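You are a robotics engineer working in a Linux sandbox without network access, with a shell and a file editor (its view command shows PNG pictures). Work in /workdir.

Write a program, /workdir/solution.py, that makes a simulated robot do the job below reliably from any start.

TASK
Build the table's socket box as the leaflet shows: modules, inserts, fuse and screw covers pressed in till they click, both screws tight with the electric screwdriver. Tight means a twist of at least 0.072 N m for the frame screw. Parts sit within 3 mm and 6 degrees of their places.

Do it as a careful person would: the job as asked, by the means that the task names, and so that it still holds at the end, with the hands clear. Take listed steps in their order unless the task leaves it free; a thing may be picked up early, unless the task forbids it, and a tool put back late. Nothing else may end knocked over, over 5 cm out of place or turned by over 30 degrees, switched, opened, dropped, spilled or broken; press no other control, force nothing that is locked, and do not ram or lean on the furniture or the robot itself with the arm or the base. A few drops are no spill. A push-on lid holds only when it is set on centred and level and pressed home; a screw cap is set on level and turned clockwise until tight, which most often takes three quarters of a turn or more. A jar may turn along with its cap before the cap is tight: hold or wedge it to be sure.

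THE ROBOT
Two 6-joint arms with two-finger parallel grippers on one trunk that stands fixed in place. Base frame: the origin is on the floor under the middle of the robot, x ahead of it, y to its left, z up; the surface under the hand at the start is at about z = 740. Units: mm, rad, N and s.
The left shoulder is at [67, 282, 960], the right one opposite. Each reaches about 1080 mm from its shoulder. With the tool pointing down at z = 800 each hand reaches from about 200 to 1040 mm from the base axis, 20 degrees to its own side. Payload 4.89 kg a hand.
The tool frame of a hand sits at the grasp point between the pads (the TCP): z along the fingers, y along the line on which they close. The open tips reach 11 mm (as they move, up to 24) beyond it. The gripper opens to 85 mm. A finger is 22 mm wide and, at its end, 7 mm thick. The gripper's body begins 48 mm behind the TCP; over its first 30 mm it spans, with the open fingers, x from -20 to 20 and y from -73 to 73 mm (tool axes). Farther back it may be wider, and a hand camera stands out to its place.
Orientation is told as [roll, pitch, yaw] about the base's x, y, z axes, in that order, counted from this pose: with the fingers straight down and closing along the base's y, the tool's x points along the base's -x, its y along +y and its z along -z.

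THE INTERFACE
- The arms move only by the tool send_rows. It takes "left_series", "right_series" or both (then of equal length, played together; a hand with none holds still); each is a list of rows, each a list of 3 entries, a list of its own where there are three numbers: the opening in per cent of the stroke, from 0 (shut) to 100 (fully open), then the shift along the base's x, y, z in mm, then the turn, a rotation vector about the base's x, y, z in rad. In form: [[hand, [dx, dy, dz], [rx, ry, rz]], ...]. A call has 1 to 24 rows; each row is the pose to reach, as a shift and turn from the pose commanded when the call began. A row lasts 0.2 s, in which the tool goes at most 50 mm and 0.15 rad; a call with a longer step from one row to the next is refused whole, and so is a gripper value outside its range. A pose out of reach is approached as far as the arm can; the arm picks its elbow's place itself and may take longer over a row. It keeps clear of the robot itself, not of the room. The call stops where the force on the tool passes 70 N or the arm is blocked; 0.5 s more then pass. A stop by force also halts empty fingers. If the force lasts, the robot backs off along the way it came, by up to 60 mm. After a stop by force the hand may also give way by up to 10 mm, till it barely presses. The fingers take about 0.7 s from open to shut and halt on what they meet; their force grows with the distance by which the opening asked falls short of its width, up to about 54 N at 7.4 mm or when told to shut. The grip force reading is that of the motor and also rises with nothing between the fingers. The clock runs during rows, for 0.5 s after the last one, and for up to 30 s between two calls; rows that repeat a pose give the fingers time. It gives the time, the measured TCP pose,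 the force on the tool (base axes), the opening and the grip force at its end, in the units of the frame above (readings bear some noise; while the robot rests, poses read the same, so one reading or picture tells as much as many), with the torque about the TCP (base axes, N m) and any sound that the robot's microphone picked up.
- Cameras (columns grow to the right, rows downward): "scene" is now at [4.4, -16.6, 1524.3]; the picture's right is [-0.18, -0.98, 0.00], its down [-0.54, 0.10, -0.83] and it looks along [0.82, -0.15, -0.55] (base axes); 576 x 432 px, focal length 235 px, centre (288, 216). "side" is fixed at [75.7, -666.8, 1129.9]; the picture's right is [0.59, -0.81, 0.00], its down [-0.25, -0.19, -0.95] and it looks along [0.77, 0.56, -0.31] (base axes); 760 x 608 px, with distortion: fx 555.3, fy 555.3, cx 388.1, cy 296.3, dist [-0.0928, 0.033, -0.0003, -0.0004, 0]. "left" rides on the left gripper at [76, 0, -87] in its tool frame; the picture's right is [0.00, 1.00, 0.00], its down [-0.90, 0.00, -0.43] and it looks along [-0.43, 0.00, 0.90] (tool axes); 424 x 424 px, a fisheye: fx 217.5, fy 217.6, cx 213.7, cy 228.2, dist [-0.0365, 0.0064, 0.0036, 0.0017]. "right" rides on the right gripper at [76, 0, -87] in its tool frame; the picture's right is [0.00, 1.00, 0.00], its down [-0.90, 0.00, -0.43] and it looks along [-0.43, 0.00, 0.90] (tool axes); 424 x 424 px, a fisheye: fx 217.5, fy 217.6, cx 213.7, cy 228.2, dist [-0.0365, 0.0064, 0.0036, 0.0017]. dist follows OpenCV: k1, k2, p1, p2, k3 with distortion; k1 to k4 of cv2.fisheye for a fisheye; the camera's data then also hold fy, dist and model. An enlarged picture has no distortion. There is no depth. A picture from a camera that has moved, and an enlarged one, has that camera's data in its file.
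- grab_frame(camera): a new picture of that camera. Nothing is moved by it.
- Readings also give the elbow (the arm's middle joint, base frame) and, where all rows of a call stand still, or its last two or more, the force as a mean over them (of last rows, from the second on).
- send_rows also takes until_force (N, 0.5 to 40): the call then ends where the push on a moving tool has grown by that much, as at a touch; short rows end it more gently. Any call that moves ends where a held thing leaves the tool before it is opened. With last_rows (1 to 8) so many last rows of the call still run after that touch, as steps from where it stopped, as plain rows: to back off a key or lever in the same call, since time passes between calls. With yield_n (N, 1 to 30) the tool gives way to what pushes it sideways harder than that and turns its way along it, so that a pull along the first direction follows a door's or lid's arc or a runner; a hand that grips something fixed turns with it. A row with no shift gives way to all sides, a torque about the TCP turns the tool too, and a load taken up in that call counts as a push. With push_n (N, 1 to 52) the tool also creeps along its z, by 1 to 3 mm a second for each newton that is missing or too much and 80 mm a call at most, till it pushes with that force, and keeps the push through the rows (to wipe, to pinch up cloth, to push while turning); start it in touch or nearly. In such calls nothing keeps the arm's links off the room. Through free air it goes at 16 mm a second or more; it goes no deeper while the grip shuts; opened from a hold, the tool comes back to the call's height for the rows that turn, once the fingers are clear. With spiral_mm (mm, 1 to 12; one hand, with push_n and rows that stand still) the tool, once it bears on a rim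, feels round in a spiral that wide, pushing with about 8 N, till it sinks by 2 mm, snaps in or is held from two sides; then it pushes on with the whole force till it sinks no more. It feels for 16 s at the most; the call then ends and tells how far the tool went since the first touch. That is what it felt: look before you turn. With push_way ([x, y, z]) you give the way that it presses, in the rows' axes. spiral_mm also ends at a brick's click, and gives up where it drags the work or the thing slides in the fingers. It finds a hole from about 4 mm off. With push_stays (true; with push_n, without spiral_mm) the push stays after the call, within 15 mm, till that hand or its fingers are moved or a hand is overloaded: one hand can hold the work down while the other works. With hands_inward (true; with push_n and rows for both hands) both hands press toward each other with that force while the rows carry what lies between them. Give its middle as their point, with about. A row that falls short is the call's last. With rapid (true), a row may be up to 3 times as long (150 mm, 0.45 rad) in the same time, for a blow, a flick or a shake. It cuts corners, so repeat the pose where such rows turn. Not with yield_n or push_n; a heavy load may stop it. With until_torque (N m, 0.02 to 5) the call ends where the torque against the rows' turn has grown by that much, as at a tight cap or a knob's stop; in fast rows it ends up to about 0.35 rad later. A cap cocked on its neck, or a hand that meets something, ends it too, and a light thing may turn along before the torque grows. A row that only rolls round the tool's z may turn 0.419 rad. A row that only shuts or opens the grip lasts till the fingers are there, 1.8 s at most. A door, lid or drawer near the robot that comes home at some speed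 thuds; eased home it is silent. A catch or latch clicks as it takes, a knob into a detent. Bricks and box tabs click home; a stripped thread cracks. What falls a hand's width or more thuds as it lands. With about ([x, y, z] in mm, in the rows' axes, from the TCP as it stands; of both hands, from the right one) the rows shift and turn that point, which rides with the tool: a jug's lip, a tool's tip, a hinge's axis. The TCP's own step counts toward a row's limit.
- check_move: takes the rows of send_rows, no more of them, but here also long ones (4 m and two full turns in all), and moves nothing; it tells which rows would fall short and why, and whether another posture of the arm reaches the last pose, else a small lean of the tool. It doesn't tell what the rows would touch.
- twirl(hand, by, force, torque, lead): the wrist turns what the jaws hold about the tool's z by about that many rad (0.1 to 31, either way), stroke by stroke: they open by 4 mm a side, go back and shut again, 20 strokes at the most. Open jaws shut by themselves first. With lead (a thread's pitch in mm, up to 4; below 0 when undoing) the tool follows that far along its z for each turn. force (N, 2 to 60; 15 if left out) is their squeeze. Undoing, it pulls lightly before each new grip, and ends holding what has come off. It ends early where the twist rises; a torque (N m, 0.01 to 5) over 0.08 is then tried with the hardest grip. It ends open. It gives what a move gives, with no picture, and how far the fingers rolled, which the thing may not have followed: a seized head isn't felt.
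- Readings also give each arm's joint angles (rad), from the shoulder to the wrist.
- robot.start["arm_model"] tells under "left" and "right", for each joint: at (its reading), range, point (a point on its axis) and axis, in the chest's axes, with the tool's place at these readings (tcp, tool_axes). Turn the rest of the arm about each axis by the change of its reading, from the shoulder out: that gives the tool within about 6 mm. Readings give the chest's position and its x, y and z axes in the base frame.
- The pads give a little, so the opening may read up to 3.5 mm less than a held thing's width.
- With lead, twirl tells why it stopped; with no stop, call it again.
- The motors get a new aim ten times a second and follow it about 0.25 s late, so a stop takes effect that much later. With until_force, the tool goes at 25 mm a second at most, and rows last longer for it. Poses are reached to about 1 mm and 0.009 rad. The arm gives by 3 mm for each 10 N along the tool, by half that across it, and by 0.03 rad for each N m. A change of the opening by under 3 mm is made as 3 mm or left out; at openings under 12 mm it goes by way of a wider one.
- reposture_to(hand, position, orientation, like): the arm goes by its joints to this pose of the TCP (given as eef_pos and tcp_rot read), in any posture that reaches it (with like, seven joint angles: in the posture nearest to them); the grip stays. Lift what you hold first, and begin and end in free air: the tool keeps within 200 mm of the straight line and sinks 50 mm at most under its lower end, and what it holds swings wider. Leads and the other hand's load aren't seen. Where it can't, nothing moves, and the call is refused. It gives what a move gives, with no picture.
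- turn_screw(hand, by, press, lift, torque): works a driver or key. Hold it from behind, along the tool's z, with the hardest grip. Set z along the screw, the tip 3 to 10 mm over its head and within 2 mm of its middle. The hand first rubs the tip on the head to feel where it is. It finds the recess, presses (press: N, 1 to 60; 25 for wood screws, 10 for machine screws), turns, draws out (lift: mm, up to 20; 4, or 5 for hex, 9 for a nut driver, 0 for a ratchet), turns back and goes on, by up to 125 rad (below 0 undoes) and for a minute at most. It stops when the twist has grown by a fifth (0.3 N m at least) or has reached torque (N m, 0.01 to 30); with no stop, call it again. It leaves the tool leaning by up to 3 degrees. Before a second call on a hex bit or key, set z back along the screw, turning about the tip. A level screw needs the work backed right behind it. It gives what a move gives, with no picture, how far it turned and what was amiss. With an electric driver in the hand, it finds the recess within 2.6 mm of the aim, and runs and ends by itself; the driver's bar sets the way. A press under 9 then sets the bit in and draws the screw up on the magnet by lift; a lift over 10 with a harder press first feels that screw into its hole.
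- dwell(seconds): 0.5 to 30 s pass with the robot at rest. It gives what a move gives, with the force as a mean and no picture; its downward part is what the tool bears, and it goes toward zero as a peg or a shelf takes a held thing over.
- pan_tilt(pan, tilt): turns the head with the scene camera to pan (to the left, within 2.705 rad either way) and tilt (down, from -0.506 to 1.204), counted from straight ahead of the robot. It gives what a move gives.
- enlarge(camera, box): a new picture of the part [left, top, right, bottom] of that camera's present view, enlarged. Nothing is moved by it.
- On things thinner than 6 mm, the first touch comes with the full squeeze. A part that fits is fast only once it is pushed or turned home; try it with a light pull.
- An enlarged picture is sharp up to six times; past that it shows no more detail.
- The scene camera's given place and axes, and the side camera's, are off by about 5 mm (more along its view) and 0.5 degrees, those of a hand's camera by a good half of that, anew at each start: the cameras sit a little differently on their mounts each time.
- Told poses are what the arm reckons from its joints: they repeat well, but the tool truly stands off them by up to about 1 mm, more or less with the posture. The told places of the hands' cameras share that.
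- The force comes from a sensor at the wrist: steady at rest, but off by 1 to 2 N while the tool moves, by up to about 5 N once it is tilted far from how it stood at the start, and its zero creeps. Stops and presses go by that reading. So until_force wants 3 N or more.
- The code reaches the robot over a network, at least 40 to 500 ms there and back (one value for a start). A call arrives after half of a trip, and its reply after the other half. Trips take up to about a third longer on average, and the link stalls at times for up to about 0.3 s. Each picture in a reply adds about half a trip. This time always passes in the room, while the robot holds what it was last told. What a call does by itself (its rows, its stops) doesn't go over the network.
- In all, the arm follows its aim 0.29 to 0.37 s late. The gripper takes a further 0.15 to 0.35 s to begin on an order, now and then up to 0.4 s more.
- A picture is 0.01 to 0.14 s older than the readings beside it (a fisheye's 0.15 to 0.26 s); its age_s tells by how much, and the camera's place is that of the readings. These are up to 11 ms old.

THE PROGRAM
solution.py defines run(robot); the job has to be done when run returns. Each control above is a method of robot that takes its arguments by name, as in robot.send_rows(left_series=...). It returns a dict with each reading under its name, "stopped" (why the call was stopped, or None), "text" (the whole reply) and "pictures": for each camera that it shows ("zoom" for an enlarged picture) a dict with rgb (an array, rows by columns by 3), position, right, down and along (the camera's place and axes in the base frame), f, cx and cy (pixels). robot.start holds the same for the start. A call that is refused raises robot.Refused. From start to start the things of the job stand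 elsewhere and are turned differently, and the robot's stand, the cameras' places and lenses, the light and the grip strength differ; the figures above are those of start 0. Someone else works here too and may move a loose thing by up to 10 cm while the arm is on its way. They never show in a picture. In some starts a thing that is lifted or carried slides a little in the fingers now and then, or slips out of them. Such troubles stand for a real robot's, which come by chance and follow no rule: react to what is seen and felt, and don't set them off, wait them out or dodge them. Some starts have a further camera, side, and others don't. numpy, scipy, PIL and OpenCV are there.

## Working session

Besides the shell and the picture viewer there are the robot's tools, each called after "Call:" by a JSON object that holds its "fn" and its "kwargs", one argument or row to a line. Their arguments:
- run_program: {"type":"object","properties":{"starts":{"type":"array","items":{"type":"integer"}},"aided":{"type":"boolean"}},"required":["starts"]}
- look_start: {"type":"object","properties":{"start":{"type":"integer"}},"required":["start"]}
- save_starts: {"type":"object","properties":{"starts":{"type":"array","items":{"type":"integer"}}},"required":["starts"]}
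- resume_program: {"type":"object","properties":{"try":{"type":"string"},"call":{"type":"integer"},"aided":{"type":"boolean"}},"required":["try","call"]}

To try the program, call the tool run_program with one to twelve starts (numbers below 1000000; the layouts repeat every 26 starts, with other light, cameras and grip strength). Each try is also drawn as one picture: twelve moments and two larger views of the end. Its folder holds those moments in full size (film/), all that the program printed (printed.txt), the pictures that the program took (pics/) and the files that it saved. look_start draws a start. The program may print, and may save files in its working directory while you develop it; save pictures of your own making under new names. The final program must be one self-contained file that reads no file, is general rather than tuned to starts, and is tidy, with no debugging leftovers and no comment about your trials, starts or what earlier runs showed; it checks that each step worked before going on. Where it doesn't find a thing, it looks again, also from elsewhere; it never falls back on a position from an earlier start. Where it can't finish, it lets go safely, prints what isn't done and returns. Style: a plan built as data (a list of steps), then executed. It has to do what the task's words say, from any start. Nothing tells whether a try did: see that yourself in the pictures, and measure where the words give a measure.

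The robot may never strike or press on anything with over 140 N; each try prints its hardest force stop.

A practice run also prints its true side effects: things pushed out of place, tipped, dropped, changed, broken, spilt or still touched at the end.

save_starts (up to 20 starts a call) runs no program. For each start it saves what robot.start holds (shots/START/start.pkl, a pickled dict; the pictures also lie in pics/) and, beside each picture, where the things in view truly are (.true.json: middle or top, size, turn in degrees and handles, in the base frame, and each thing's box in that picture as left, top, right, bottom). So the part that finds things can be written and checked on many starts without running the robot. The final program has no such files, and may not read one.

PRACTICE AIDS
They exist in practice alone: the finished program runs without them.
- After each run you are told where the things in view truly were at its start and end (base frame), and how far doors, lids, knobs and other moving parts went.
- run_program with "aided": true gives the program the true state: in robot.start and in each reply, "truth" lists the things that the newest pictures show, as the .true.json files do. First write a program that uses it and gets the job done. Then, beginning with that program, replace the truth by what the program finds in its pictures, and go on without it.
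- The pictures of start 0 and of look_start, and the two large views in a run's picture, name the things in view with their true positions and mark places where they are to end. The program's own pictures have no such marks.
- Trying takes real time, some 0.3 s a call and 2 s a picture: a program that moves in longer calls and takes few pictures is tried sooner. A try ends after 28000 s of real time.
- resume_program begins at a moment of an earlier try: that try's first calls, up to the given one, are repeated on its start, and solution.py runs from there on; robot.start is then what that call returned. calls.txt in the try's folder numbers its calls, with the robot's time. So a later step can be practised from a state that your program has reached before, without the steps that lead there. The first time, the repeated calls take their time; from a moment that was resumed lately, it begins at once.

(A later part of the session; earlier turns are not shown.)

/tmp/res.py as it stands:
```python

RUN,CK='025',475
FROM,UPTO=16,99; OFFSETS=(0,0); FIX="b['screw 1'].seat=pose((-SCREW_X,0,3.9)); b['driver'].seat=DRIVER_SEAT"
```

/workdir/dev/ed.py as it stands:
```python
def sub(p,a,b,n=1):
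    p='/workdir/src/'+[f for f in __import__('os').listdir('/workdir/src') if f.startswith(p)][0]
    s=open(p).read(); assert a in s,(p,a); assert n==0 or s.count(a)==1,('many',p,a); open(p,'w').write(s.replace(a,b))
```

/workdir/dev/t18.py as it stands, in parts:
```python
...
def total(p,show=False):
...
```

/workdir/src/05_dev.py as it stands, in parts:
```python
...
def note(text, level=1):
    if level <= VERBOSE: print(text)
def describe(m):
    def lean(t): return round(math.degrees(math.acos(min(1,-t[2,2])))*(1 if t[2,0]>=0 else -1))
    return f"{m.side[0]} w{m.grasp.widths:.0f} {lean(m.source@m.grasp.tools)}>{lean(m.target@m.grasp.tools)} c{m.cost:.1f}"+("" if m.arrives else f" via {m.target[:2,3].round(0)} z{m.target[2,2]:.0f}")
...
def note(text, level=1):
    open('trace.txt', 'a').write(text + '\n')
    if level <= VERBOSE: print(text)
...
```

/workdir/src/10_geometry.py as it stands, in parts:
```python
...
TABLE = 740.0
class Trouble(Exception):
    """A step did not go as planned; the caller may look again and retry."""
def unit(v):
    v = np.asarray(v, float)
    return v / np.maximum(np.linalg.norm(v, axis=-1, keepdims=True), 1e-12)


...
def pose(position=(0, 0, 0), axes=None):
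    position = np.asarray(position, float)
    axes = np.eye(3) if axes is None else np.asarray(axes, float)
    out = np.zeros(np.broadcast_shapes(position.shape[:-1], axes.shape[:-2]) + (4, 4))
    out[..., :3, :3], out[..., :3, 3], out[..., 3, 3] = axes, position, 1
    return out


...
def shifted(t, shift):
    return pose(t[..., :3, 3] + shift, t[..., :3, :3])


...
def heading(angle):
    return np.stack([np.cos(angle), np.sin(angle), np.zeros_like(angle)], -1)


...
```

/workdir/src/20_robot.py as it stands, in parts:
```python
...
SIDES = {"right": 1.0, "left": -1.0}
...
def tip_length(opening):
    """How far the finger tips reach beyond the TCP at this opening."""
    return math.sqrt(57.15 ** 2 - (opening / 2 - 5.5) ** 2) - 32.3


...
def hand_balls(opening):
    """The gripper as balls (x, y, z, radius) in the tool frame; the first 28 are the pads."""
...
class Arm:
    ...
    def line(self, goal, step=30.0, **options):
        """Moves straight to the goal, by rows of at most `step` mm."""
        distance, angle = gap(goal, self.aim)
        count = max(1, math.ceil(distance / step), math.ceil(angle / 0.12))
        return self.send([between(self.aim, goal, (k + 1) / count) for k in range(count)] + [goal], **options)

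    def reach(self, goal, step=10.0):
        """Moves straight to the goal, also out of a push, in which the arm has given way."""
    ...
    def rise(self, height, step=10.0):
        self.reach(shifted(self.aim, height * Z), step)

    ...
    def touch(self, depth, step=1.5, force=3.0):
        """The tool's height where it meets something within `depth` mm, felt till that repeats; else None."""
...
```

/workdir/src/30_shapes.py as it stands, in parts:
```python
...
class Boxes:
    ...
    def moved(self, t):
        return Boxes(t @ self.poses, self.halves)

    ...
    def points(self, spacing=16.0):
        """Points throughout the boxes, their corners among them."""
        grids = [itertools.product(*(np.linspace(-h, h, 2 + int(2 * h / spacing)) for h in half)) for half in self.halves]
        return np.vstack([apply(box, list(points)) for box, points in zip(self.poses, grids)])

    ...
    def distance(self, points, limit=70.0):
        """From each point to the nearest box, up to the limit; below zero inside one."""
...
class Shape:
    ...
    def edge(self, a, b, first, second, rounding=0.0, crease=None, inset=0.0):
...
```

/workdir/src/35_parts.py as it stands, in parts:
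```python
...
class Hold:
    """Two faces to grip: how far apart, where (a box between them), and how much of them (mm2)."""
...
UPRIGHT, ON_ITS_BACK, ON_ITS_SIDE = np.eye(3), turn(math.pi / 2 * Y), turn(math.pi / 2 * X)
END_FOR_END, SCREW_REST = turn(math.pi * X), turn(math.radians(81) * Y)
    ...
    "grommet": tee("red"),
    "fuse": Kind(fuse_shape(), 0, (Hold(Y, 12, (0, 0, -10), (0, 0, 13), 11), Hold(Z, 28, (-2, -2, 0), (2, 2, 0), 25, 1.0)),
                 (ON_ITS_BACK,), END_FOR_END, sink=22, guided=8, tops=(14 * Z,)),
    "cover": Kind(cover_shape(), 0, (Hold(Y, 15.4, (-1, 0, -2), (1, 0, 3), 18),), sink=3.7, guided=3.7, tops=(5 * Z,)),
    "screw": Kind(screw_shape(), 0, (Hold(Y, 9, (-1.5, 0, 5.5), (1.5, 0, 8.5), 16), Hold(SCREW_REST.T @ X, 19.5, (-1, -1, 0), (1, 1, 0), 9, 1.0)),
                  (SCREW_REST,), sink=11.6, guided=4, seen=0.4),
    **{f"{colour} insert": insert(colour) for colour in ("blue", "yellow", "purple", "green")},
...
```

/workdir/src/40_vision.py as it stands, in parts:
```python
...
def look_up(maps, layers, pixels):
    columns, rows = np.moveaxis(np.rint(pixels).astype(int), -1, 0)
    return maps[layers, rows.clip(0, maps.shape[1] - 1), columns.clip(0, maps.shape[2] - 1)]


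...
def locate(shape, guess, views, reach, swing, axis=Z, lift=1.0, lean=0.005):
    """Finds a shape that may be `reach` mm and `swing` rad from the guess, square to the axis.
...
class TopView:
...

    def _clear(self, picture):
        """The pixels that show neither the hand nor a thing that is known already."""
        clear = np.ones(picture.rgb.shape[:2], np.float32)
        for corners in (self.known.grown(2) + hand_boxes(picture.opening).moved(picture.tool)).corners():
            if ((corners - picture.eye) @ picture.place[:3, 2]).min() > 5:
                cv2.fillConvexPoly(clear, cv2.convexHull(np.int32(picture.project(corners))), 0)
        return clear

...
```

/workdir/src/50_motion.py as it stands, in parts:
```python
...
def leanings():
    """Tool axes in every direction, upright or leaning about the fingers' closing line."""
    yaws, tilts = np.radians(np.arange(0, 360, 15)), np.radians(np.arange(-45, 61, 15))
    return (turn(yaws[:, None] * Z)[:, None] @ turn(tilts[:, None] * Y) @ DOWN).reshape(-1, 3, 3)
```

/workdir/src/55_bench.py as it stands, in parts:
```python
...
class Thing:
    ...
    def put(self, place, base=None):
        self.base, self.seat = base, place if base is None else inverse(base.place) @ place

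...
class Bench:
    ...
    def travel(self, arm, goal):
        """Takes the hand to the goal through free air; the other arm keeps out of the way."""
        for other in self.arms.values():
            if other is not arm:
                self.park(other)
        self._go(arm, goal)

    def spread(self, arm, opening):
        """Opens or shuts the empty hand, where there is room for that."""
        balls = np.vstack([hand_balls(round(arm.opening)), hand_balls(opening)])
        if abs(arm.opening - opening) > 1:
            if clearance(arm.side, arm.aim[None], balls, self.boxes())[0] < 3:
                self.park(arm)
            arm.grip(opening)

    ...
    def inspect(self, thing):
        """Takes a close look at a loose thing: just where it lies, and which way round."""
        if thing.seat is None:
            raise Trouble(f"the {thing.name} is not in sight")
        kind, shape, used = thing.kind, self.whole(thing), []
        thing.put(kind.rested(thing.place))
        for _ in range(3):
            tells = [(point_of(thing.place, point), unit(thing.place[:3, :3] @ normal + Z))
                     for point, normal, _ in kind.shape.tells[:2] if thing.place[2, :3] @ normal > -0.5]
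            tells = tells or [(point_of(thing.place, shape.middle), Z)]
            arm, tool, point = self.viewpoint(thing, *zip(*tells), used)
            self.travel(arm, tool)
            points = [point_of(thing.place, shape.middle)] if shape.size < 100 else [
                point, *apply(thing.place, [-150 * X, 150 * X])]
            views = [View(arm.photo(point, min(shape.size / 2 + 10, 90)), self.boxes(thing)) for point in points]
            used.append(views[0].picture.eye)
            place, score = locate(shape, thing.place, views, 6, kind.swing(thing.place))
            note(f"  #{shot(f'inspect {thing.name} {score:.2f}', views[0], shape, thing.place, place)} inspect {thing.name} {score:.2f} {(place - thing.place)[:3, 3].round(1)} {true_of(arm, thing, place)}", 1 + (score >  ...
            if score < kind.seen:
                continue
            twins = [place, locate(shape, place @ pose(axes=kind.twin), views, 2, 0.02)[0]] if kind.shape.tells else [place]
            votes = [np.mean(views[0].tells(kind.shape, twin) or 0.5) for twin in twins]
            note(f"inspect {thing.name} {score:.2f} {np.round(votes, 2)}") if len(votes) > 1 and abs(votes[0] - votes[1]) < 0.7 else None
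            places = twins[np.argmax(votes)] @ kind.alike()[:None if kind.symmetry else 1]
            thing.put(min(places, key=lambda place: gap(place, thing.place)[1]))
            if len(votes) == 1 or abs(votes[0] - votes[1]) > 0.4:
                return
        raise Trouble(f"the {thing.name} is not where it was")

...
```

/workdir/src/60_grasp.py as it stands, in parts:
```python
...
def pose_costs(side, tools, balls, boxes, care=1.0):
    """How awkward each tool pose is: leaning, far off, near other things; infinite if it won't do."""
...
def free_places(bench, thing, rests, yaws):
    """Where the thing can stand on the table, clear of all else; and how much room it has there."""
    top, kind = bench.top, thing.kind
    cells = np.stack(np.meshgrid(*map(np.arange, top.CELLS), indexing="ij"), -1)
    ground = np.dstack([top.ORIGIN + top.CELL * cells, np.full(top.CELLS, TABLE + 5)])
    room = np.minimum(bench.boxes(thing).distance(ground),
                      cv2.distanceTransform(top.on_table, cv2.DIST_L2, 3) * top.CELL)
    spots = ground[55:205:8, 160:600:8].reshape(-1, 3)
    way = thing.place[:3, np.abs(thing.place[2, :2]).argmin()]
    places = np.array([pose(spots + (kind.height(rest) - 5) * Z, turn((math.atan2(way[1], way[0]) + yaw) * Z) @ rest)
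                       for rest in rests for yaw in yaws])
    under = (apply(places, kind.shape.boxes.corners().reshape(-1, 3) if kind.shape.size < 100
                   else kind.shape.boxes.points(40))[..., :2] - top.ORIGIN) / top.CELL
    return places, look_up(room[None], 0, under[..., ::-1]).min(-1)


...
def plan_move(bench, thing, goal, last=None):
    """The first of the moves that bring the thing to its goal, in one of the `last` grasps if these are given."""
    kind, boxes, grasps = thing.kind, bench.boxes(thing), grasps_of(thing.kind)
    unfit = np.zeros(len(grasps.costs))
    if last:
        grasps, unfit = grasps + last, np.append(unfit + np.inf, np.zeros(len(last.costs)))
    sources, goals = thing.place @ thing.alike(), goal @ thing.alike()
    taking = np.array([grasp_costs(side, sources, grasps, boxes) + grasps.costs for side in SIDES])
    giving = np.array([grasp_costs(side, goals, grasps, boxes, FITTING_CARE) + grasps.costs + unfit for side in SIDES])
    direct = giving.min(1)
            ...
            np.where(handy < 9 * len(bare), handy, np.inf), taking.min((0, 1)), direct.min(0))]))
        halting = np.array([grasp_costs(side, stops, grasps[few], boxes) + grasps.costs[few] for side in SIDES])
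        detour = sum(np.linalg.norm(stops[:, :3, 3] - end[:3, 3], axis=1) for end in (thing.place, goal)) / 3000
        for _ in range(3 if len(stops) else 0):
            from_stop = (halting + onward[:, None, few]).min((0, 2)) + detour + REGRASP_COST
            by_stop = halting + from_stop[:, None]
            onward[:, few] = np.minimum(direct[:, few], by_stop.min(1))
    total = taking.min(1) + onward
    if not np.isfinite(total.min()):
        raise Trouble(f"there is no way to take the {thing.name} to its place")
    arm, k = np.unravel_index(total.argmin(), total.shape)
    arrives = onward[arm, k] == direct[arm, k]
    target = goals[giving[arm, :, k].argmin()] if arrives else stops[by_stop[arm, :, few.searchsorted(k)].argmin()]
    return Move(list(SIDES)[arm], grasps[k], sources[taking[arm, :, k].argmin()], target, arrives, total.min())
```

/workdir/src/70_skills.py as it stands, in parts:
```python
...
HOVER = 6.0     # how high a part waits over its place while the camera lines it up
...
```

```bash
cd /workdir && cat src/70_skills.py src/80_plan.py; cat dev/r2.py dev/res.sh dev/mk.sh dev/ed.py
```

```text
# ----------------------------------------------------------------------------
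# Handling: taking things, setting them down and lining them up
# ----------------------------------------------------------------------------

HOVER = 6.0     # how high a part waits over its place while the camera lines it up


def highest(boxes):
    return boxes.corners()[..., 2].max()


def take(bench, thing, move):
    """Takes the thing in the planned grasp and lifts it clear."""
    arm, grasp, shape = bench.arms[move.side], move.grasp, thing.kind.shape
    thing.put(move.source, thing.base)
    tool = thing.place @ grasp.tools
    hover = highest(bench.whole(thing).boxes.moved(thing.place)) + HOVER - balls_floor(tool, grasp_balls(grasp.widths))
    bench.spread(arm, grasp.widths + SPARE)
    bench.travel(arm, shifted(tool, hover * Z))
    middle = point_of(thing.place, shape.middle) if shape.size < 100 else point_of(tool, (0, 0, 20))
    bench.confirm(thing, [arm.photo(middle, shape.size / 2 + 8)])
    tool = thing.place @ grasp.tools
    arm.reach(shifted(tool, hover * Z))
    floor = balls_floor(tool, hand_balls(grasp.widths + SPARE)) - TABLE
    if hover < HOVER + NIP + 0.5 and floor > 5:     # for so slight a hold, a touch of the top tells the height
        arm.grip(0)
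        met = arm.touch(HOVER + 3, 0.8)
        if met is None:
            raise Trouble(f"the fingers don't meet the {thing.name}")
        error = met - tip_length(0) - highest(shape.boxes.moved(thing.place))
        note(f"  top touch {error:.2f}", 2)
        thing.put(shifted(thing.place, error * Z), thing.base)
        tool = shifted(tool, error * Z)
        arm.reach(shifted(tool, hover * Z))
        arm.grip(grasp.widths + SPARE)
    met = arm.touch(hover + (floor + 3) * (floor < 5), force=4)
    note(f"  take: touched {met and round(met + floor - tool[2, 3], 1)} floor {floor:.1f} force {arm.force.round(0)}", 2)
    if floor < 5 and met and abs(met + floor - tool[2, 3]) < 2:     # so near the table, its touch tells the height best
        thing.put(shifted(thing.place, (met + floor - tool[2, 3]) * Z))
        arm.reach(thing.place @ grasp.tools)
    elif met or floor < 5:
        raise Trouble(f"the fingers did not get down to the {thing.name}")
    width = arm.grip(0)
    note(f"  take: width {width:.1f} force {arm.force.round(0)} seat {(inverse(arm.tool) @ thing.place - inverse(grasp.tools))[:3, 3].round(1)}", 2)
    if abs(width - grasp.widths) > min(2.5, grasp.widths / 2):
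        arm.grip(grasp.widths + SPARE)
        raise Trouble(f"the fingers missed the {thing.name}")
    lift = 10 + (thing.kind.sink if thing.base else 0)
    thing.base, thing.seat, arm.held = arm, inverse(grasp.tools), thing
    arm.rise(lift, 5)


def see_held(bench, arm, pictures):
    """Finds how the held thing sits between the fingers, in which it may have slid."""
    thing = arm.held
    shape, views, before = bench.whole(thing), [View(picture, bench.boxes(thing)) for picture in pictures], thing.place
    place, support = locate_held(shape, before, views)
    note(f"  #{shot(f'held {thing.name} {support:.2f}', views[-1], shape, before, place)} held {support:.2f} {((place - before)[:3, 3] @ arm.tool[:3, :3]).round(1)} {np.degrees(turn_vector(place[:3, :3] @ before[:3, :3].T) @ arm.tool[:3, 1]):.1f} {true_of(arm, thing, place)}", 1 + (support > thing.kind.seen + 0.1 and gap(place, before)[0] < 1.5))
    if support < thing.kind.seen - 0.15:
        raise Trouble(f"the {thing.name} does not show between the fingers")
    thing.put(place, arm)


def let_go(bench, arm, base=None):
    thing, balls = arm.held, grasp_balls(round(arm.opening))
    thing.put(thing.place, base)
    arm.held = None
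    arm.grip(arm.opening + SPARE)
    arm.rise(highest(bench.whole(thing).boxes.moved(thing.place)) + 2 * HOVER - balls_floor(arm.tool, balls))


def set_down(bench, arm, target):
    """Stands the held thing on the table."""
    thing, over, shape = arm.held, shifted(target, 10 * Z), arm.held.kind.shape
    bench.travel(arm, over @ inverse(thing.seat))
    with suppress(Trouble):
        see_held(bench, arm, [arm.photo(point_of(thing.place, shape.middle), shape.size / 2 + 10)])
    arm.reach(over @ inverse(thing.seat), 5)
    touched = arm.feel(20, 1.2)
    note(f"  set down {touched} {thing.place[2, 3] - target[2, 3]:.1f}", 2)
    if not touched:
        raise Trouble(f"the {thing.name} did not come down on the table")
    let_go(bench, arm)
    thing.put(thing.kind.rested(thing.place))


def fetch(bench, thing, goal, last=None):
    """Gets the thing into a hand that can bring it to the goal; gives that arm and the goal for it."""
    if isinstance(thing.base, Arm):
        return thing.base, goal
    for _ in range(5):
        if thing.base is None:
            bench.inspect(thing)
        move = plan_move(bench, thing, goal, last)
        note(f"{thing.name}: {describe(move)}")
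        arm = bench.arms[move.side]
        take(bench, thing, move)
        if move.arrives:
            return arm, move.target
        set_down(bench, arm, move.target)
    raise Trouble(f"the {thing.name} can't be brought to its place")


def bring_near(bench, thing, limit):
    """If an arm has to stretch farther than the limit for some part of the thing, it is set down nearer."""
    def farthest(places):
        points = np.abs(apply(places, thing.kind.shape.boxes.points(40))[..., :2])
        return np.linalg.norm(points - np.abs(ARM_BASE[:2]), axis=-1).max(-1)

    bench.inspect(thing)
    if farthest(thing.place) < limit:
        return
    places, room = free_places(bench, thing, [UPRIGHT], np.arange(-2, 3) * 0.1)
    costs = (np.maximum(farthest(places) - (limit - 70), 0) + 2 * np.maximum(35 - room, 0)
             + 0.1 * np.linalg.norm((places - thing.place)[..., :3, 3], axis=-1) + np.where(room < 10, np.inf, 0))
    goal = places[np.unravel_index(costs.argmin(), costs.shape)]
    note(f"bring near {thing.name} {farthest(thing.place):.0f} > {farthest(goal):.0f} at {goal[:2, 3]} cost {costs.min():.0f}")
    if np.isfinite(costs.min()) and farthest(goal) < farthest(thing.place):
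        set_down(bench, *fetch(bench, thing, goal))
        bench.inspect(thing)


def choose_place(bench, housing):
    bring_near(bench, housing, 965)


def line_up(bench, arm, base, seat):
    """Holds the thing at this seat on the base, by what the camera shows of both."""
    thing, root, shape = arm.held, base.root, arm.held.kind.shape
    bench.travel(arm, base.place @ seat @ inverse(thing.seat))
    for _ in range(4):
        foot = thing.place[:3, 3] - thing.kind.height(UPRIGHT) * Z
        pictures = [arm.photo(foot, min(shape.size / 2, 40) + 22)]
        if shape.size > 100:
            pictures.append(arm.photo(point_of(thing.place, shape.middle), 70))
        see_held(bench, arm, pictures)
        bench.confirm(root, pictures, 3.0)
        if base is not root:
            sights = [(View(pictures[0], bench.boxes(base)), bench.whole(base))]
            place, support = fit(sights, base.place, firmness(Z, 0.3, 0.01, 0.05, 0.002), (5, 3, 2))
            note(f"  base {support:.2f} {(place - base.place)[:3, 3].round(1)}", 2)
            base.put(place, base.base)
        distance, angle = gap(base.place @ seat, thing.place)
        note(f"  line up {(base.place @ seat - thing.place)[:3, 3].round(2)} {angle:.3f}", 2)
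        arm.reach(base.place @ seat @ inverse(thing.seat))
        if distance < 1.5 and angle < 0.02:
            return


# ----------------------------------------------------------------------------
# Assembling: putting parts in, pressing them home and driving the screws
# ----------------------------------------------------------------------------

def put_in(bench, thing, base, seat):
    """Puts the thing into its place on the base, as far as it goes lightly."""
    kind = thing.kind
    if thing.base is base:
        return
    goal = shifted(base.place @ seat, (kind.sink - kind.guided) * Z)
    arm, target = fetch(bench, thing, goal)
    seat = seat @ inverse(goal) @ target
    line_up(bench, arm, base, shifted(seat, (kind.sink + HOVER) * Z))

    def sunk():
        return kind.sink - (inverse(base.place @ seat) @ thing.place)[2, 3]

    depths = np.arange(1, kind.sink - sunk() + 2, 0.5)
    room = clearance(arm.side, shifted(arm.tool, -depths[:, None] * Z), grasp_balls(round(arm.opening)), bench.boxes(thing))
    deepest = sunk() + depths[np.argmax(np.append(room, 0) < 1) - 1]
    arm.heard = ""
    touched = arm.feel(deepest - sunk())
    note(f"  in: touched {touched} sunk {sunk():.1f} of {deepest:.1f} force {arm.force.round(0)} {arm.heard}")
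    for options in ({}, {"spiral_mm": 3}):
        if sunk() < 0.6 * kind.guided - 1.5:
            before = arm.tool
            arm.push(8, **options)
            note(f"  push {options}: sunk {sunk():.1f} moved {(arm.tool - before)[:3, 3].round(1)} {(arm.stopped or '')[30:60]} {arm.heard}")
    if sunk() < 0.6 * kind.guided - 1.5:
        raise Trouble(f"the {thing.name} does not go in")
    thing.clicked = "snap" in arm.heard
    standing = shifted(seat, (kind.sink - sunk()) * Z)
    base.root.put(shifted(base.root.place, (thing.place - base.place @ standing)[:3, 3] * (1, 1, 0)))
    let_go(bench, arm, base)
    thing.seat = standing if kind.tops else seat


def finger_on(bench, thing, point):
    """An arm and its pose for pressing with the finger tips on this point of the thing."""
    balls, axes = hand_balls(thing.kind.pressing), thing.place[:3, :3] @ leanings()
    tips = balls[:28, :3] @ axes.swapaxes(1, 2)
    low = tips[..., 2] < tips[..., 2].min(1, keepdims=True) + 0.5
    touch = (tips * low[..., None]).sum(1) / low.sum(1)[:, None] - 1.5 * Z
    tools = pose(point_of(thing.place, point) - touch, axes)
    square = np.abs(leanings()[:, :2, 1]).max(1) > 0.99
    costs = {arm: pose_costs(side, shifted(tools, 2.5 * Z), balls, bench.boxes(), 2) + np.where(square, 0, np.inf)
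             + 0.1 * (arm.aim[0, 3] < 500) + 0.05 * np.abs(Posture(side, tools).roll - Posture(side, arm.aim).roll)
             for side, arm in bench.arms.items()}
    arm = min(costs, key=lambda arm: costs[arm].min())
    if not np.isfinite(costs[arm].min()):
        raise Trouble(f"no finger gets to the {thing.name}")
    return arm, tools[costs[arm].argmin()]


def press(bench, thing, seat):
    """Presses the thing home with the finger tips, ever harder, till it clicks or is down."""
    kind, standing = thing.kind, thing.seat[2, 3] - seat[2, 3]
    home = shifted(thing.seat, -standing * Z)
    for point in kind.tops:
        thing.seat = home
        arm, tool = finger_on(bench, thing, point)
        thing.seat = shifted(home, standing * Z)
        over = highest(kind.shape.boxes.moved(thing.place)) + HOVER - point_of(thing.base.place @ home, point)[2]
        bench.spread(arm, kind.pressing)
        bench.travel(arm, shifted(tool, over * Z))
        arm.heard = ""
        touched = arm.feel(over + 4)
        height = first = arm.tool[2, 3] - tool[2, 3]
        for force in (20, 30, 40, 52) if touched else ():
            arm.push(force)
            height = arm.tool[2, 3] - tool[2, 3]
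            thing.clicked |= "snap" in arm.heard
            if height < 1.5 and (thing.clicked or not kind.clicks):
                break
        note(f"  press {arm.side} lean {np.degrees(np.arccos(-tool[2, 2])):.0f}: first {first:.1f}, at {touched and force} N {height:.1f} {arm.force.round(0)} {arm.heard}")
        arm.reach(shifted(tool, over * Z))
        if not touched:
            thing.put(None)
            raise Trouble(f"the {thing.name} is not in its place")
        if height > 2.2 or kind.clicks and not thing.clicked:
            raise Trouble(f"the {thing.name} does not go home")
    thing.seat = home


def fit_in(bench, thing, base, seat):
    put_in(bench, thing, base, seat)
    press(bench, thing, seat)


def find_left_pocket(bench, carrier):
    """Tells the carrier's pockets apart, which look alike: an insert comes to rest higher in its own, on the catch."""
    insert, seats = bench[LEFT_INSERTS[carrier.name]], [pose((x, 0, 12)) for x in (-POCKET_X, POCKET_X)]
    carrier.keyed = False
    bring_near(bench, carrier, 905)
    goal = shifted(carrier.place @ seats[0], 5 * Z)
    arm, target = fetch(bench, insert, goal, nips_of(insert.kind))
    heights = []
    for seat in seats:
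        line_up(bench, arm, carrier, shifted(seat @ inverse(goal) @ target, (insert.kind.sink + HOVER) * Z))
        over = arm.aim
        heights.append(None if arm.touch(insert.kind.sink + HOVER - 5) else arm.touch(8, 0.6))
        if heights[-1] is None:
            raise Trouble(f"the {insert.name} does not go into the {carrier.name}")
        note(f"  pocket {heights[-1]:.2f} {insert.place[2, 3] - (carrier.place @ seat)[2, 3]:.2f} {arm.heard}")
        arm.reach(over)
    set_down(bench, arm, nearest_stop(bench, arm))
    if not 0.6 < abs(heights[0] - heights[1]) < 2.2:
        raise Trouble(f"the pockets of the {carrier.name} can't be told apart")
    carrier.put(carrier.place @ carrier.alike()[np.argmax(heights)])
    carrier.keyed = True


def fit_carrier(bench, carrier, base, seat):
    if carrier.base is not base:
        find_left_pocket(bench, carrier)
    fit_in(bench, carrier, base, seat)


def driver_over(screw):
    """The driver's poses over the screw's head, at every heading."""
    return pose(point_of(screw.place, (0, 0, 9.5 + HOVER))) @ screw.kind.alike()


def take_driver(bench, driver):
    """Takes the driver from its stand, in a grasp with which the arm gets to both screws."""
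    grasps, boxes = grasps_of(driver.kind), bench.boxes(driver)
    stages = [driver.place[None], shifted(driver.place, driver.kind.sink * Z)[None]]
    stages += [driver_over(bench[name]) for name in ("screw 1", "screw 2")]
    costs = {side: grasps.costs * 4 + sum(grasp_costs(side, places, grasps, boxes).min(0) for places in stages)
             for side in SIDES}
    side = min(costs, key=lambda side: costs[side].min())
    if not np.isfinite(costs[side].min()):
        raise Trouble("no arm gets both to the driver and to the screws")
    move = Move(side, grasps[costs[side].argmin()], driver.place, driver.place, True, costs[side].min())
    note(f"driver: {describe(move)}")
    take(bench, driver, move)


def tighten(bench, screw, base, seat):
    """Presses the driver's bit into the screw. That starts the motor, and its clutch clicks once the screw is tight."""
    driver = bench["driver"]
    if not isinstance(driver.base, Arm):
        take_driver(bench, driver)
    arm, places = driver.base, driver_over(screw)
    tools = places @ inverse(driver.seat)
    costs = (pose_costs(arm.side, tools, grasp_balls(round(arm.opening)), bench.boxes(driver))
             + 0.1 * np.abs(Posture(arm.side, tools).roll - Posture(arm.side, arm.aim).roll))
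    hover = inverse(screw.place) @ places[costs.argmin()]
    for nudge in (0, 2.5, -2.5, 5, -5):     # the camera tells least about the way in which it looks
        line_up(bench, arm, screw, hover @ pose(nudge * Y))
        over, arm.heard = arm.aim, ""
        arm.touch(HOVER + 12, 0.8)
        depth = point_of(screw.place, (0, 0, 9.5))[2] - driver.place[2, 3]
        for k in range(6 if 1.5 < depth < 9.5 else 0):
            arm.push(12, rows=8)
            if "click" in arm.heard:
                break
        height = driver.place[2, 3] - point_of(base.place @ seat, (0, 0, 9.5 - RECESS))[2]
        note(f"  tighten nudge {nudge} depth {depth:.1f} height {height:.1f} {arm.heard} {arm.force}")
        arm.reach(over)
        if "click" in arm.heard and abs(height) < 2.5:
            screw.seat = shifted(screw.seat, (seat - screw.seat)[2, 3] * Z)
            return
    raise Trouble(f"the {screw.name} does not tighten")


def empty_hand(bench, arm):
    """Lifts the hand out of a trouble, and puts down what it still holds."""
    thing = arm.held
    if thing and arm.grip(0) < min(hold.width for hold in thing.kind.holds) / 2:
        arm.held = None
        thing.put(None)
    with suppress(Trouble):
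        arm.rise(30 if arm.tool[2, 3] < TABLE + 150 else 0)
    if arm.held is bench["driver"]:
        put_in(bench, arm.held, bench["stand"], DRIVER_SEAT)
    elif arm.held:
        set_down(bench, arm, nearest_stop(bench, arm))


# ----------------------------------------------------------------------------
# The plan
# ----------------------------------------------------------------------------

@dataclass
class Step:
    """One step of the job: a skill, the thing that it works on, and where on which other thing that belongs."""
    skill: callable
    thing: str
    base: str = None
    seat: np.ndarray = None

    def __str__(self):
        return f"{self.skill.__name__.replace('_', ' ')} the {self.thing}"

    def perform(self, bench):
        self.skill(bench, bench[self.thing], *([bench[self.base], self.seat] if self.base else []))


PLAN = [
    Step(choose_place, "housing"),
    Step(fit_in, "inlet", "housing", pose((-SLOT_X, 0, 7), turn(math.pi * Z))),
    Step(fit_in, "grommet", "housing", pose((SLOT_X, 0, 7))),
    Step(fit_in, "switch", "housing", pose((BAYS[0], 0, 10))),
    Step(fit_in, "mains 1", "housing", pose((BAYS[1], 0, 10))),
    Step(fit_in, "mains 2", "housing", pose((BAYS[2], 0, 10))),
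    Step(fit_in, "charger", "housing", pose((BAYS[3], 0, 10))),
    Step(fit_carrier, "grey carrier", "housing", pose((BAYS[4], 0, 10))),
    Step(fit_carrier, "beige carrier", "housing", pose((BAYS[5], 0, 10))),
    Step(fit_in, "fuse", "switch", pose((FUSE_X, 0, 14))),
    Step(fit_in, "blue insert", "grey carrier", pose((-POCKET_X, 0, 12))),
    Step(fit_in, "yellow insert", "grey carrier", pose((POCKET_X, 0, 12))),
    Step(fit_in, "purple insert", "beige carrier", pose((-POCKET_X, 0, 12))),
    Step(fit_in, "green insert", "beige carrier", pose((POCKET_X, 0, 12))),
    Step(fit_in, "frame", "housing", pose((0, 0, 25.5))),
    Step(put_in, "screw 1", "frame", pose((-SCREW_X, 0, 3.9))),
    Step(put_in, "screw 2", "frame", pose((SCREW_X, 0, 3.9))),
    Step(tighten, "screw 1", "frame", pose((-SCREW_X, 0, -0.3))),
    Step(tighten, "screw 2", "frame", pose((SCREW_X, 0, -0.3))),
    Step(put_in, "driver", "stand", DRIVER_SEAT),
    Step(fit_in, "cover 1", "frame", pose((-SCREW_X, 0, 10.5))),
    Step(fit_in, "cover 2", "frame", pose((SCREW_X, 0, 10.5))),
]
OFFSETS = (0, 0, 60, -60, 30, -30)     # from how far aside the table is looked over, at each attempt


def carry_out(bench, step):
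    """Does the step; after a trouble, with emptied hands and a new look at the table, it tries again."""
    for attempt, offset in enumerate(OFFSETS):
        try:
            if attempt or bench.top is None:
                for arm in bench.arms.values():
                    empty_hand(bench, arm)
                bench.survey(offset)
            step.perform(bench)
            return True
        except Trouble as trouble:
            print(f"{step}: {trouble}")
    return False
VERBOSE=1
def run(robot):
    b=restore(robot,RUN,CK) if RUN else Bench(Counting(robot))
    if 'FIX' in globals(): exec(FIX)
    for k,st in list(enumerate(PLAN))[FROM:UPTO]:
        if b.top is not None: checkpoint(b,f'{k} {st}')
        if not carry_out(b,st): break
    checkpoint(b,'end')
# usage: res.sh file RUN CK [extra python]
cd /workdir; (echo; echo "RUN,CK='$2',$3"; echo "$4") > /tmp/res.py; sh dev/mk.sh $1 /tmp/res.py
cd /workdir; cat src/*.py "$@" > solution.py; python3 -c "import solution"
def sub(p,a,b,n=1):
    p='/workdir/src/'+[f for f in __import__('os').listdir('/workdir/src') if f.startswith(p)][0]
    s=open(p).read(); assert a in s,(p,a); assert n==0 or s.count(a)==1,('many',p,a); open(p,'w').write(s.replace(a,b))
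```

```bash
cd /workdir && ls runs | tail -5 && ls runs/035_start6 && cut -c1-210 runs/035_start6/trace.txt | grep -v "n[0-9][0-9] " | tail -50
```

```text
030_start6
031_start6
033_start6
034_start6
035_start6
calls.txt
ck475.pkl
ck536.pkl
d000.jpg
d000.pkl
d001.jpg
d001.pkl
d002.jpg
d002.pkl
d003.jpg
d003.pkl
film
film.png
pics
printed.txt
solution.py
trace.txt
ck 475 16 put in the screw 2
      l n4 d[ 21.1 -19.9 -22. ] at [810.7 -93.  820.4] err [-0.11  0.02  0.43] [ 2.  1. -3.] F[ 1.  1. -1.] w17.2 {'until_force': 9}  
  #0 inspect screw 2 0.61 [0.7 0.7 0.1] 
screw 2: r w20 0>0 c5.7 via [ 878. -120.] z0
      r n1 d[0. 0. 0.] at [ 460.2 -449.9 1050. ] err [ 0.2   0.1  -0.08] [-3. -1. -1.] F[-1.  0. -1.] w27.1   
      l n6 d[-59.6  92.3  37.4] at [ 459.6  450.1 1050. ] err [-0.4  0.1  0. ] [-3.  3. -4.] F[ 2.  0. -1.] w17.2   
      r n4 d[ 21.7  20.9 -62. ] at [856.7 -68.1 779.9] err [ 0.3   0.12 -0.1 ] [ 2. -2. -2.] F[-1.  1. -0.] w27.1 {'until_force': 9}  
  #1 confirm screw 2 0.64 [-1.9 -0.2 -0.5]
      r n2 d[-2.  -0.1 -0.5] at [854.6 -68.2 779.4] err [ 0.13  0.15 -0.09] [-2. -4. -1.] F[-0.  1. -1.] w27.1   
      r n5 d[-0.3  0.1 -2.2] at [854.7 -68.4 763.5] err [ 0.21 -0.07  2.16] [ 0. -2.  1.] F[-0.  0. -0.] w27.1 {'until_force': 4} stopped in row 5 (right hand): the force on the tool changed by as much as was a
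  take: touched -0.9 floor 2.2 force [-0.  0. -0.]
      r n2 d[-0.2  0.   2.2] at [854.8 -68.4 765.7] err [ 0.33 -0.05  0.04] [-2. -3.  0.] F[-1.  1. -1.] w27.1   
      r n1 d[0. 0. 0.] at [855.7 -69.4 769.3] err [ 1.06 -1.02  3.62] [-1. -1. -1.] F[ 0. -2.  6.] w4.0   
  take: width 4.0 force [ 0. -2.  6.] seat [1.5 0.9 3.6]
      r n1 d[0. 0. 0.] at [855.5 -69.3 769.3] err [-0.2  0.1  0. ] [0. 0. 0.] F[-0.  0. -1.] w28.1   
      r n4 d[ 0.  0. 30.] at [854.2 -68.  795.5] err [-1.4   1.35 -3.8 ] [0. 0. 0.] F[-0.  0. -1.] w28.1   
      r n2 d[ 1.4 -1.4  3.8] at [856.4 -70.  799.4] err [ 0.8  -0.65  0.1 ] [0. 0. 0.] F[-1.  0. -1.] w28.1   
      l n2 d[0. 0. 0.] at [ 459.8  449.9 1049.9] err [-0.13 -0.12 -0.1 ] [-2.  3. -3.] F[ 1.  0. -1.] w17.2   
      r n1 d[0. 0. 0.] at [856.3 -70.  799.4] err [ 0.3  -0.33  0.05] [0. 0. 0.] F[-1.  0. -1.] w84.8   
      r n6 d[ -0.  208.1   0. ] at [ 769.8 -311.4 1035. ] err [-0.2  0.6  0. ] [ 0.  2. -2.] F[-1.  0. -1.] w84.8   
      r n6 d[  0.  207.9   0. ] at [ 769.5 -103.6 1035.1] err [-0.5  0.4  0.1] [-0.  2.  5.] F[-1.  0. -1.] w84.8   
      r n5 d[ 1.301e+02 -1.000e-01 -0.000e+00] at [ 900.  -104.3 1035.2] err [ 0.  -0.3  0.2] [-2.  2.  3.] F[-1.  1. -2.] w84.8   
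      r n6 d[   0. -208.   -0.] at [ 899.9 -312.  1034.9] err [-0.1  0.  -0.1] [-0.  2.  2.] F[-1.  1. -1.] w84.8   
      r n6 d[   0. -208.    0.] at [ 900.3 -520.4 1035.1] err [ 0.3 -0.4  0.1] [-0.  2.  2.] F[-1.  1. -1.] w84.8   
      l n1 d[0. 0. 0.] at [ 459.8  449.8 1050. ] err [-0.11 -0.2   0.02] [-2.  2. -3.] F[ 1.  0. -1.] w85.1   
      l n9 d[310.1  70.  -15. ] at [ 769.7  520.3 1034.8] err [-0.3  0.3 -0.2] [-2.  2. -4.] F[ 1.  0. -1.] w85.1   
      l n6 d[   0. -208.    0.] at [ 770.   311.7 1035. ] err [ 0.  -0.3  0. ] [-2.  2. -4.] F[ 1. -0. -1.] w85.1   
      l n6 d[   0. -208.    0.] at [ 770.4  103.7 1034.6] err [ 0.4 -0.3 -0.4] [ 0.  2. -4.] F[ 1.  0. -1.] w85.1   
      l n5 d[1.299e+02 0.000e+00 1.000e-01] at [ 899.7  104.2 1034.6] err [-0.3  0.2 -0.4] [ 0.  4. -3.] F[ 2.  0. -2.] w85.1   
      l n6 d[0.00e+00 2.08e+02 1.00e-01] at [ 900.1  312.  1035.1] err [0.1 0.  0.1] [ 0.  2. -3.] F[ 1.  0. -1.] w85.1   
      l n6 d[ -0. 208.  -0.] at [ 899.9  520.3 1034.9] err [-0.1  0.3 -0.1] [-2.  2.  5.] F[ 2. -0. -1.] w85.1   
      l n3 d[-11.8 -80.3 -27.1] at [814.4 -74.5 834. ] err [ 0.82  0.28 -0.06] [ 1. -3.  3.] F[ 1.  0. -0.] w85.1   
      l n2 d[ -1.9 -12.1 -14.1] at [812.5 -85.8 820.2] err [0.66 0.98 0.23] [ 1.  3. -2.] F[ 0.  1. -1.] w85.1 {'until_force': 9}  
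  #2 inspect screw 2 0.67 [0.9 0.7 0.1] 
screw 2: r w20 0>0 c5.7 via [ 734. -200.] z0
      r n1 d[0. 0. 0.] at [ 460.  -449.8 1049.8] err [-0.05  0.17 -0.18] [-2. -2.  2.] F[-1.  1. -1.] w27.1   
      l n5 d[-47.5  72.2  29.6] at [ 460.1  449.9 1049.6] err [ 0.1 -0.1 -0.4] [ 2. -2. -2.] F[ 1.  0. -1.] w85.1   
      r n4 d[ 21.3  21.  -61.9] at [857.8 -61.7 780.1] err [0.23 0.31 0.17] [-1.  4. -4.] F[-1.  1. -1.] w27.1 {'until_force': 9}  
  #3 confirm screw 2 0.63 [-1.9 -0.2 -0.3]
      r n2 d[-1.9 -0.3 -0.3] at [855.9 -61.7 780.2] err [0.18 0.55 0.57] [-1.  4. -2.] F[-1.  1. -1.] w27.1   
      r n5 d[ 0.  -0.4 -2.1] at [855.7 -61.8 763.4] err [-0.05  0.36  2.05] [-1.  3. -2.] F[-1.  0.  0.] w27.1 {'until_force': 4} stopped in row 5 (right hand): the force on the tool changed by as much as was a
  take: touched -0.9 floor 2.4 force [-1.  0.  0.]
      r n2 d[ 0.  -0.4  2.4] at [855.8 -62.  765.4] err [ 0.08  0.25 -0.45] [-1.  4. -2.] F[-1.  0. -1.] w27.1   
      r n1 d[0. 0. 0.] at [856.3 -61.5 770.3] err [0.54 0.62 4.68] [  1. -11.  -1.] F[-2.  0.  7.] w4.0   
  take: width 4.0 force [-2.  0.  7.] seat [ 0.7 -0.9  4.4]
      r n1 d[0. 0. 0.] at [856.3 -61.5 770.3] err [0. 0. 0.] [-1.  4. -0.] F[-1.  1. -1.] w28.1   
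ck 536 end
```

```bash
cd /workdir && cat > /tmp/e.py <<'EOF'
exec(open('/workdir/dev/ed.py').read())
sub('35', '''(Hold(Y, 12, (0, 0, -10), (0, 0, 13), 11), Hold(Z, 28, (-2, -2, 0), (2, 2, 0), 25, 1.0)),
                 (ON_ITS_BACK,), END_FOR_END, sink=22''', '''(Hold(Y, 12, (0, 0, -10), (0, 0, 13), 11),), (ON_ITS_BACK,), END_FOR_END,
                 sink=22''')
sub('35', '''(Hold(Y, 9, (-1.5, 0, 5.5), (1.5, 0, 8.5), 16), Hold(SCREW_REST.T @ X, 19.5, (-1, -1, 0), (1, 1, 0), 9, 1.0)),
                  (SCREW_REST,), sink''', '''(Hold(Y, 9, (-1.5, 0, 5.5), (1.5, 0, 8.5), 16),), (SCREW_REST,),
                  sink''')
sub('60', '''    if not np.isfinite(total.min()):
        raise Trouble(f"there is no way to take the {thing.name} to its place")
''', '''    if not np.isfinite(total.min()):
        return None
''')
sub('60', '''in one of the `last` grasps if these are given."""''', '''in one of the `last` grasps if these are given; or None."""''')
sub('70', '''def fetch(bench''', '''def shove(bench, thing):
    """Pushes a thing that lies too near others to be gripped out into the open, with the shut fingers."""
    boxes, balls, body = bench.boxes(thing), hand_balls(0), thing.kind.shape.boxes.moved(thing.place).points(8)
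    middle, best = body.mean(0), (np.inf, None)
    for way in heading(np.radians(np.arange(0, 360, 15))):
        path = np.arange(0, 200, 10)[:, None] * way
        passing = boxes.distance(body + path[:, None]).min(1)
        path = path[np.minimum.accumulate(passing) > min(passing[0], 3) - 1.5]
        room = np.minimum(boxes.distance(middle + path + 20 * Z), bench.top.inland(middle + path))
        steps = np.argmax(room - 0.15 * path @ way)
        axes = leanings()[np.abs(np.sin(2 * np.arccos((leanings()[:, :, 1] @ way).clip(-1, 1)))) < 0.1]
        hands = balls[:, :3] @ axes.swapaxes(1, 2)
        floors = (hands[..., 2] - balls[:, 3]).min(1)
        low = hands[..., 2] - balls[:, 3] - floors[:, None] < body[:, 2].max() - TABLE
        back = np.where(low, hands @ way + balls[:, 3], -99).max(1) + ((middle - body) @ way).max() + 3
        aside = np.cross(way, Z)
        tools = pose(middle * (1, 1, 0) + (TABLE + 1.5 - floors)[:, None] * Z - back[:, None] * way
                     - (tip_length(0) * axes[:, :, 2] @ aside)[:, None] * aside, axes)
        for side in SIDES if steps else ():
            costs = pose_costs(side, shifted(tools, path[:steps + 1, None]), balls, boxes).max(0)
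            costs += (0.15 * path[steps] @ way - room[steps]) / 20
            best = min(best, (costs.min(), (side, tools[costs.argmin()], path[steps])), key=lambda pair: pair[0])
    if best[1] is None:
        raise Trouble(f"no hand gets at the {thing.name}")
    side, tool, shift = best[1]
    note(f"shove {thing.name} {side} {shift.round(0)} cost {best[0]:.2f}")
    arm, hover = bench.arms[side], body[:, 2].max() - TABLE + HOVER
    bench.spread(arm, 0)
    bench.travel(arm, shifted(tool, hover * Z))
    if arm.touch(hover + 5, force=4) is None or arm.tool[2, 3] > tool[2, 3] + 1:
        raise Trouble(f"the fingers did not get down beside the {thing.name}")
    arm.rise(1)
    arm.line(shifted(arm.aim, shift + 3 * unit(shift)), 5, until_force=10)
    thing.put(shifted(thing.place, (arm.tool - tool)[:3, 3] * (1, 1, 0) - 3 * unit(shift)))
    arm.reach(shifted(arm.aim, -3 * unit(shift)))
    arm.rise(hover + HOVER)


def fetch(bench''')
sub('70', '''        note(f"{thing.name}: {describe(move)}")
        arm = bench''', '''        if move is None:
            shove(bench, thing)
            continue
        note(f"{thing.name}: {describe(move)}")
        arm = bench''')
sub('40', '''    def _clear(self, picture):''', '''    def inland(self, points):
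        """How far these points lie from the table's edge."""
        depth = cv2.distanceTransform(np.pad(self.on_table[1:-1, 1:-1], 1), cv2.DIST_L2, 3) * self.CELL
        return look_up(depth[None], 0, ((points[..., :2] - self.ORIGIN) / self.CELL)[..., ::-1])

    def _clear(self, picture):''')
sub('60', '''np.minimum(bench.boxes(thing).distance(ground),
                      cv2.distanceTransform(top.on_table, cv2.DIST_L2, 3) * top.CELL)''', '''np.minimum(bench.boxes(thing).distance(ground), top.inland(ground))''')
sub('55', '''        for _ in range(3):
            tells''', '''        for reach in (6, 24, 24):
            tells''')
sub('55', "min(shape.size / 2 + 10, 90)", "min(shape.size / 2 + reach + 4, 90)")
sub('55', "locate(shape, thing.place, views, 6, kind.swing", "locate(shape, thing.place, views, reach, kind.swing")
EOF
python3 /tmp/e.py && sh dev/res.sh dev/r2.py 025 475 "FROM,UPTO=16,99; OFFSETS=(0,0); FIX=\"b['screw 1'].seat=pose((-SCREW_X,0,3.9)); b['driver'].seat=DRIVER_SEAT\""
```

```text
(no output)
```

Call:
{"fn": "resume_program", "kwargs": {
  "try": "runs/025_start6",
  "call": 475,
  "aided": true
}}

```text
start 6: the program ran to its end; ended at 1069 s after 64 calls; force stops 0; side effects: none; picture: runs/036_start6/film.png
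truly, at the start (base frame, mm): socket box housing middle [796.0, 59.0, 760.0], turned -94.0 degrees; power inlet middle [922.0, -59.0, 753.0], turned 177.0 degrees; cable grommet middle [709.0, -197.0, 753.0], turned -30.0 degrees; trim frame middle [710.0, 50.0, 745.0], turned -90.0 degrees; switch module middle [854.0, 348.0, 763.0], turned -163.0 degrees; mains module middle [669.0, 453.0, 762.0], turned 22.0 degrees; mains module middle [919.0, 504.0, 762.0], turned -17.0 degrees; charger module middle [888.0, 236.0, 762.0], turned 167.0 degrees; grey jack carrier middle [756.0, 309.0, 762.0], turned 27.0 degrees; beige jack carrier middle [751.0, 417.0, 762.0], turned -163.0 degrees; blue network insert middle [657.0, -360.0, 747.0], turned 164.0 degrees; yellow network insert middle [653.0, 29.0, 747.0], turned 171.0 degrees; purple video insert middle [746.0, -362.0, 747.0], turned 128.0 degrees; green audio insert middle [909.0, -5.0, 747.0], turned -148.0 degrees; fuse carrier middle [729.0, -267.0, 746.0], turned 6.0 degrees; frame screw middle [655.0, -110.0, 744.0], turned -58.0 degrees
truly, at the end (base frame, mm): socket box housing middle [796.0, 59.0, 760.0], turned -93.0 degrees; power inlet middle [806.0, 232.0, 767.0], turned 87.0 degrees; trim frame middle [796.0, 59.0, 785.0], turned -94.0 degrees; switch module middle [803.0, 181.0, 771.0], turned -93.0 degrees; mains module middle [800.0, 133.0, 770.0], turned -94.0 degrees; mains module middle [797.0, 84.0, 770.0], turned -94.0 degrees; charger module middle [794.0, 35.0, 770.0], turned 86.0 degrees; grey jack carrier middle [791.0, -14.0, 770.0], turned -94.0 degrees; beige jack carrier middle [788.0, -63.0, 770.0], turned 87.0 degrees; blue network insert middle [792.0, -4.0, 782.0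], turned -94.0 degrees; yellow network insert middle [791.0, -25.0, 782.0], turned 86.0 degrees; purple video insert middle [789.0, -53.0, 782.0], turned -93.0 degrees; green audio insert middle [788.0, -74.0, 782.0], turned -93.0 degrees; fuse carrier middle [803.0, 170.0, 784.0], turned -168.0 degrees; frame screw middle [805.0, 214.0, 789.0], turned 122.0 degrees; frame screw middle [893.0, -9.0, 743.0], turned 123.0 degrees
shove screw 2 right [29. -8.  0.] cost -2.86
put in the screw 2: the fingers did not get down beside the screw 2
shove screw 2 right [35. 61.  0.] cost -2.54
screw 2: r w9 -6>-6 c4.1 via [734.  -8.] z0
put in the screw 2: the fingers did not get down to the screw 2
```

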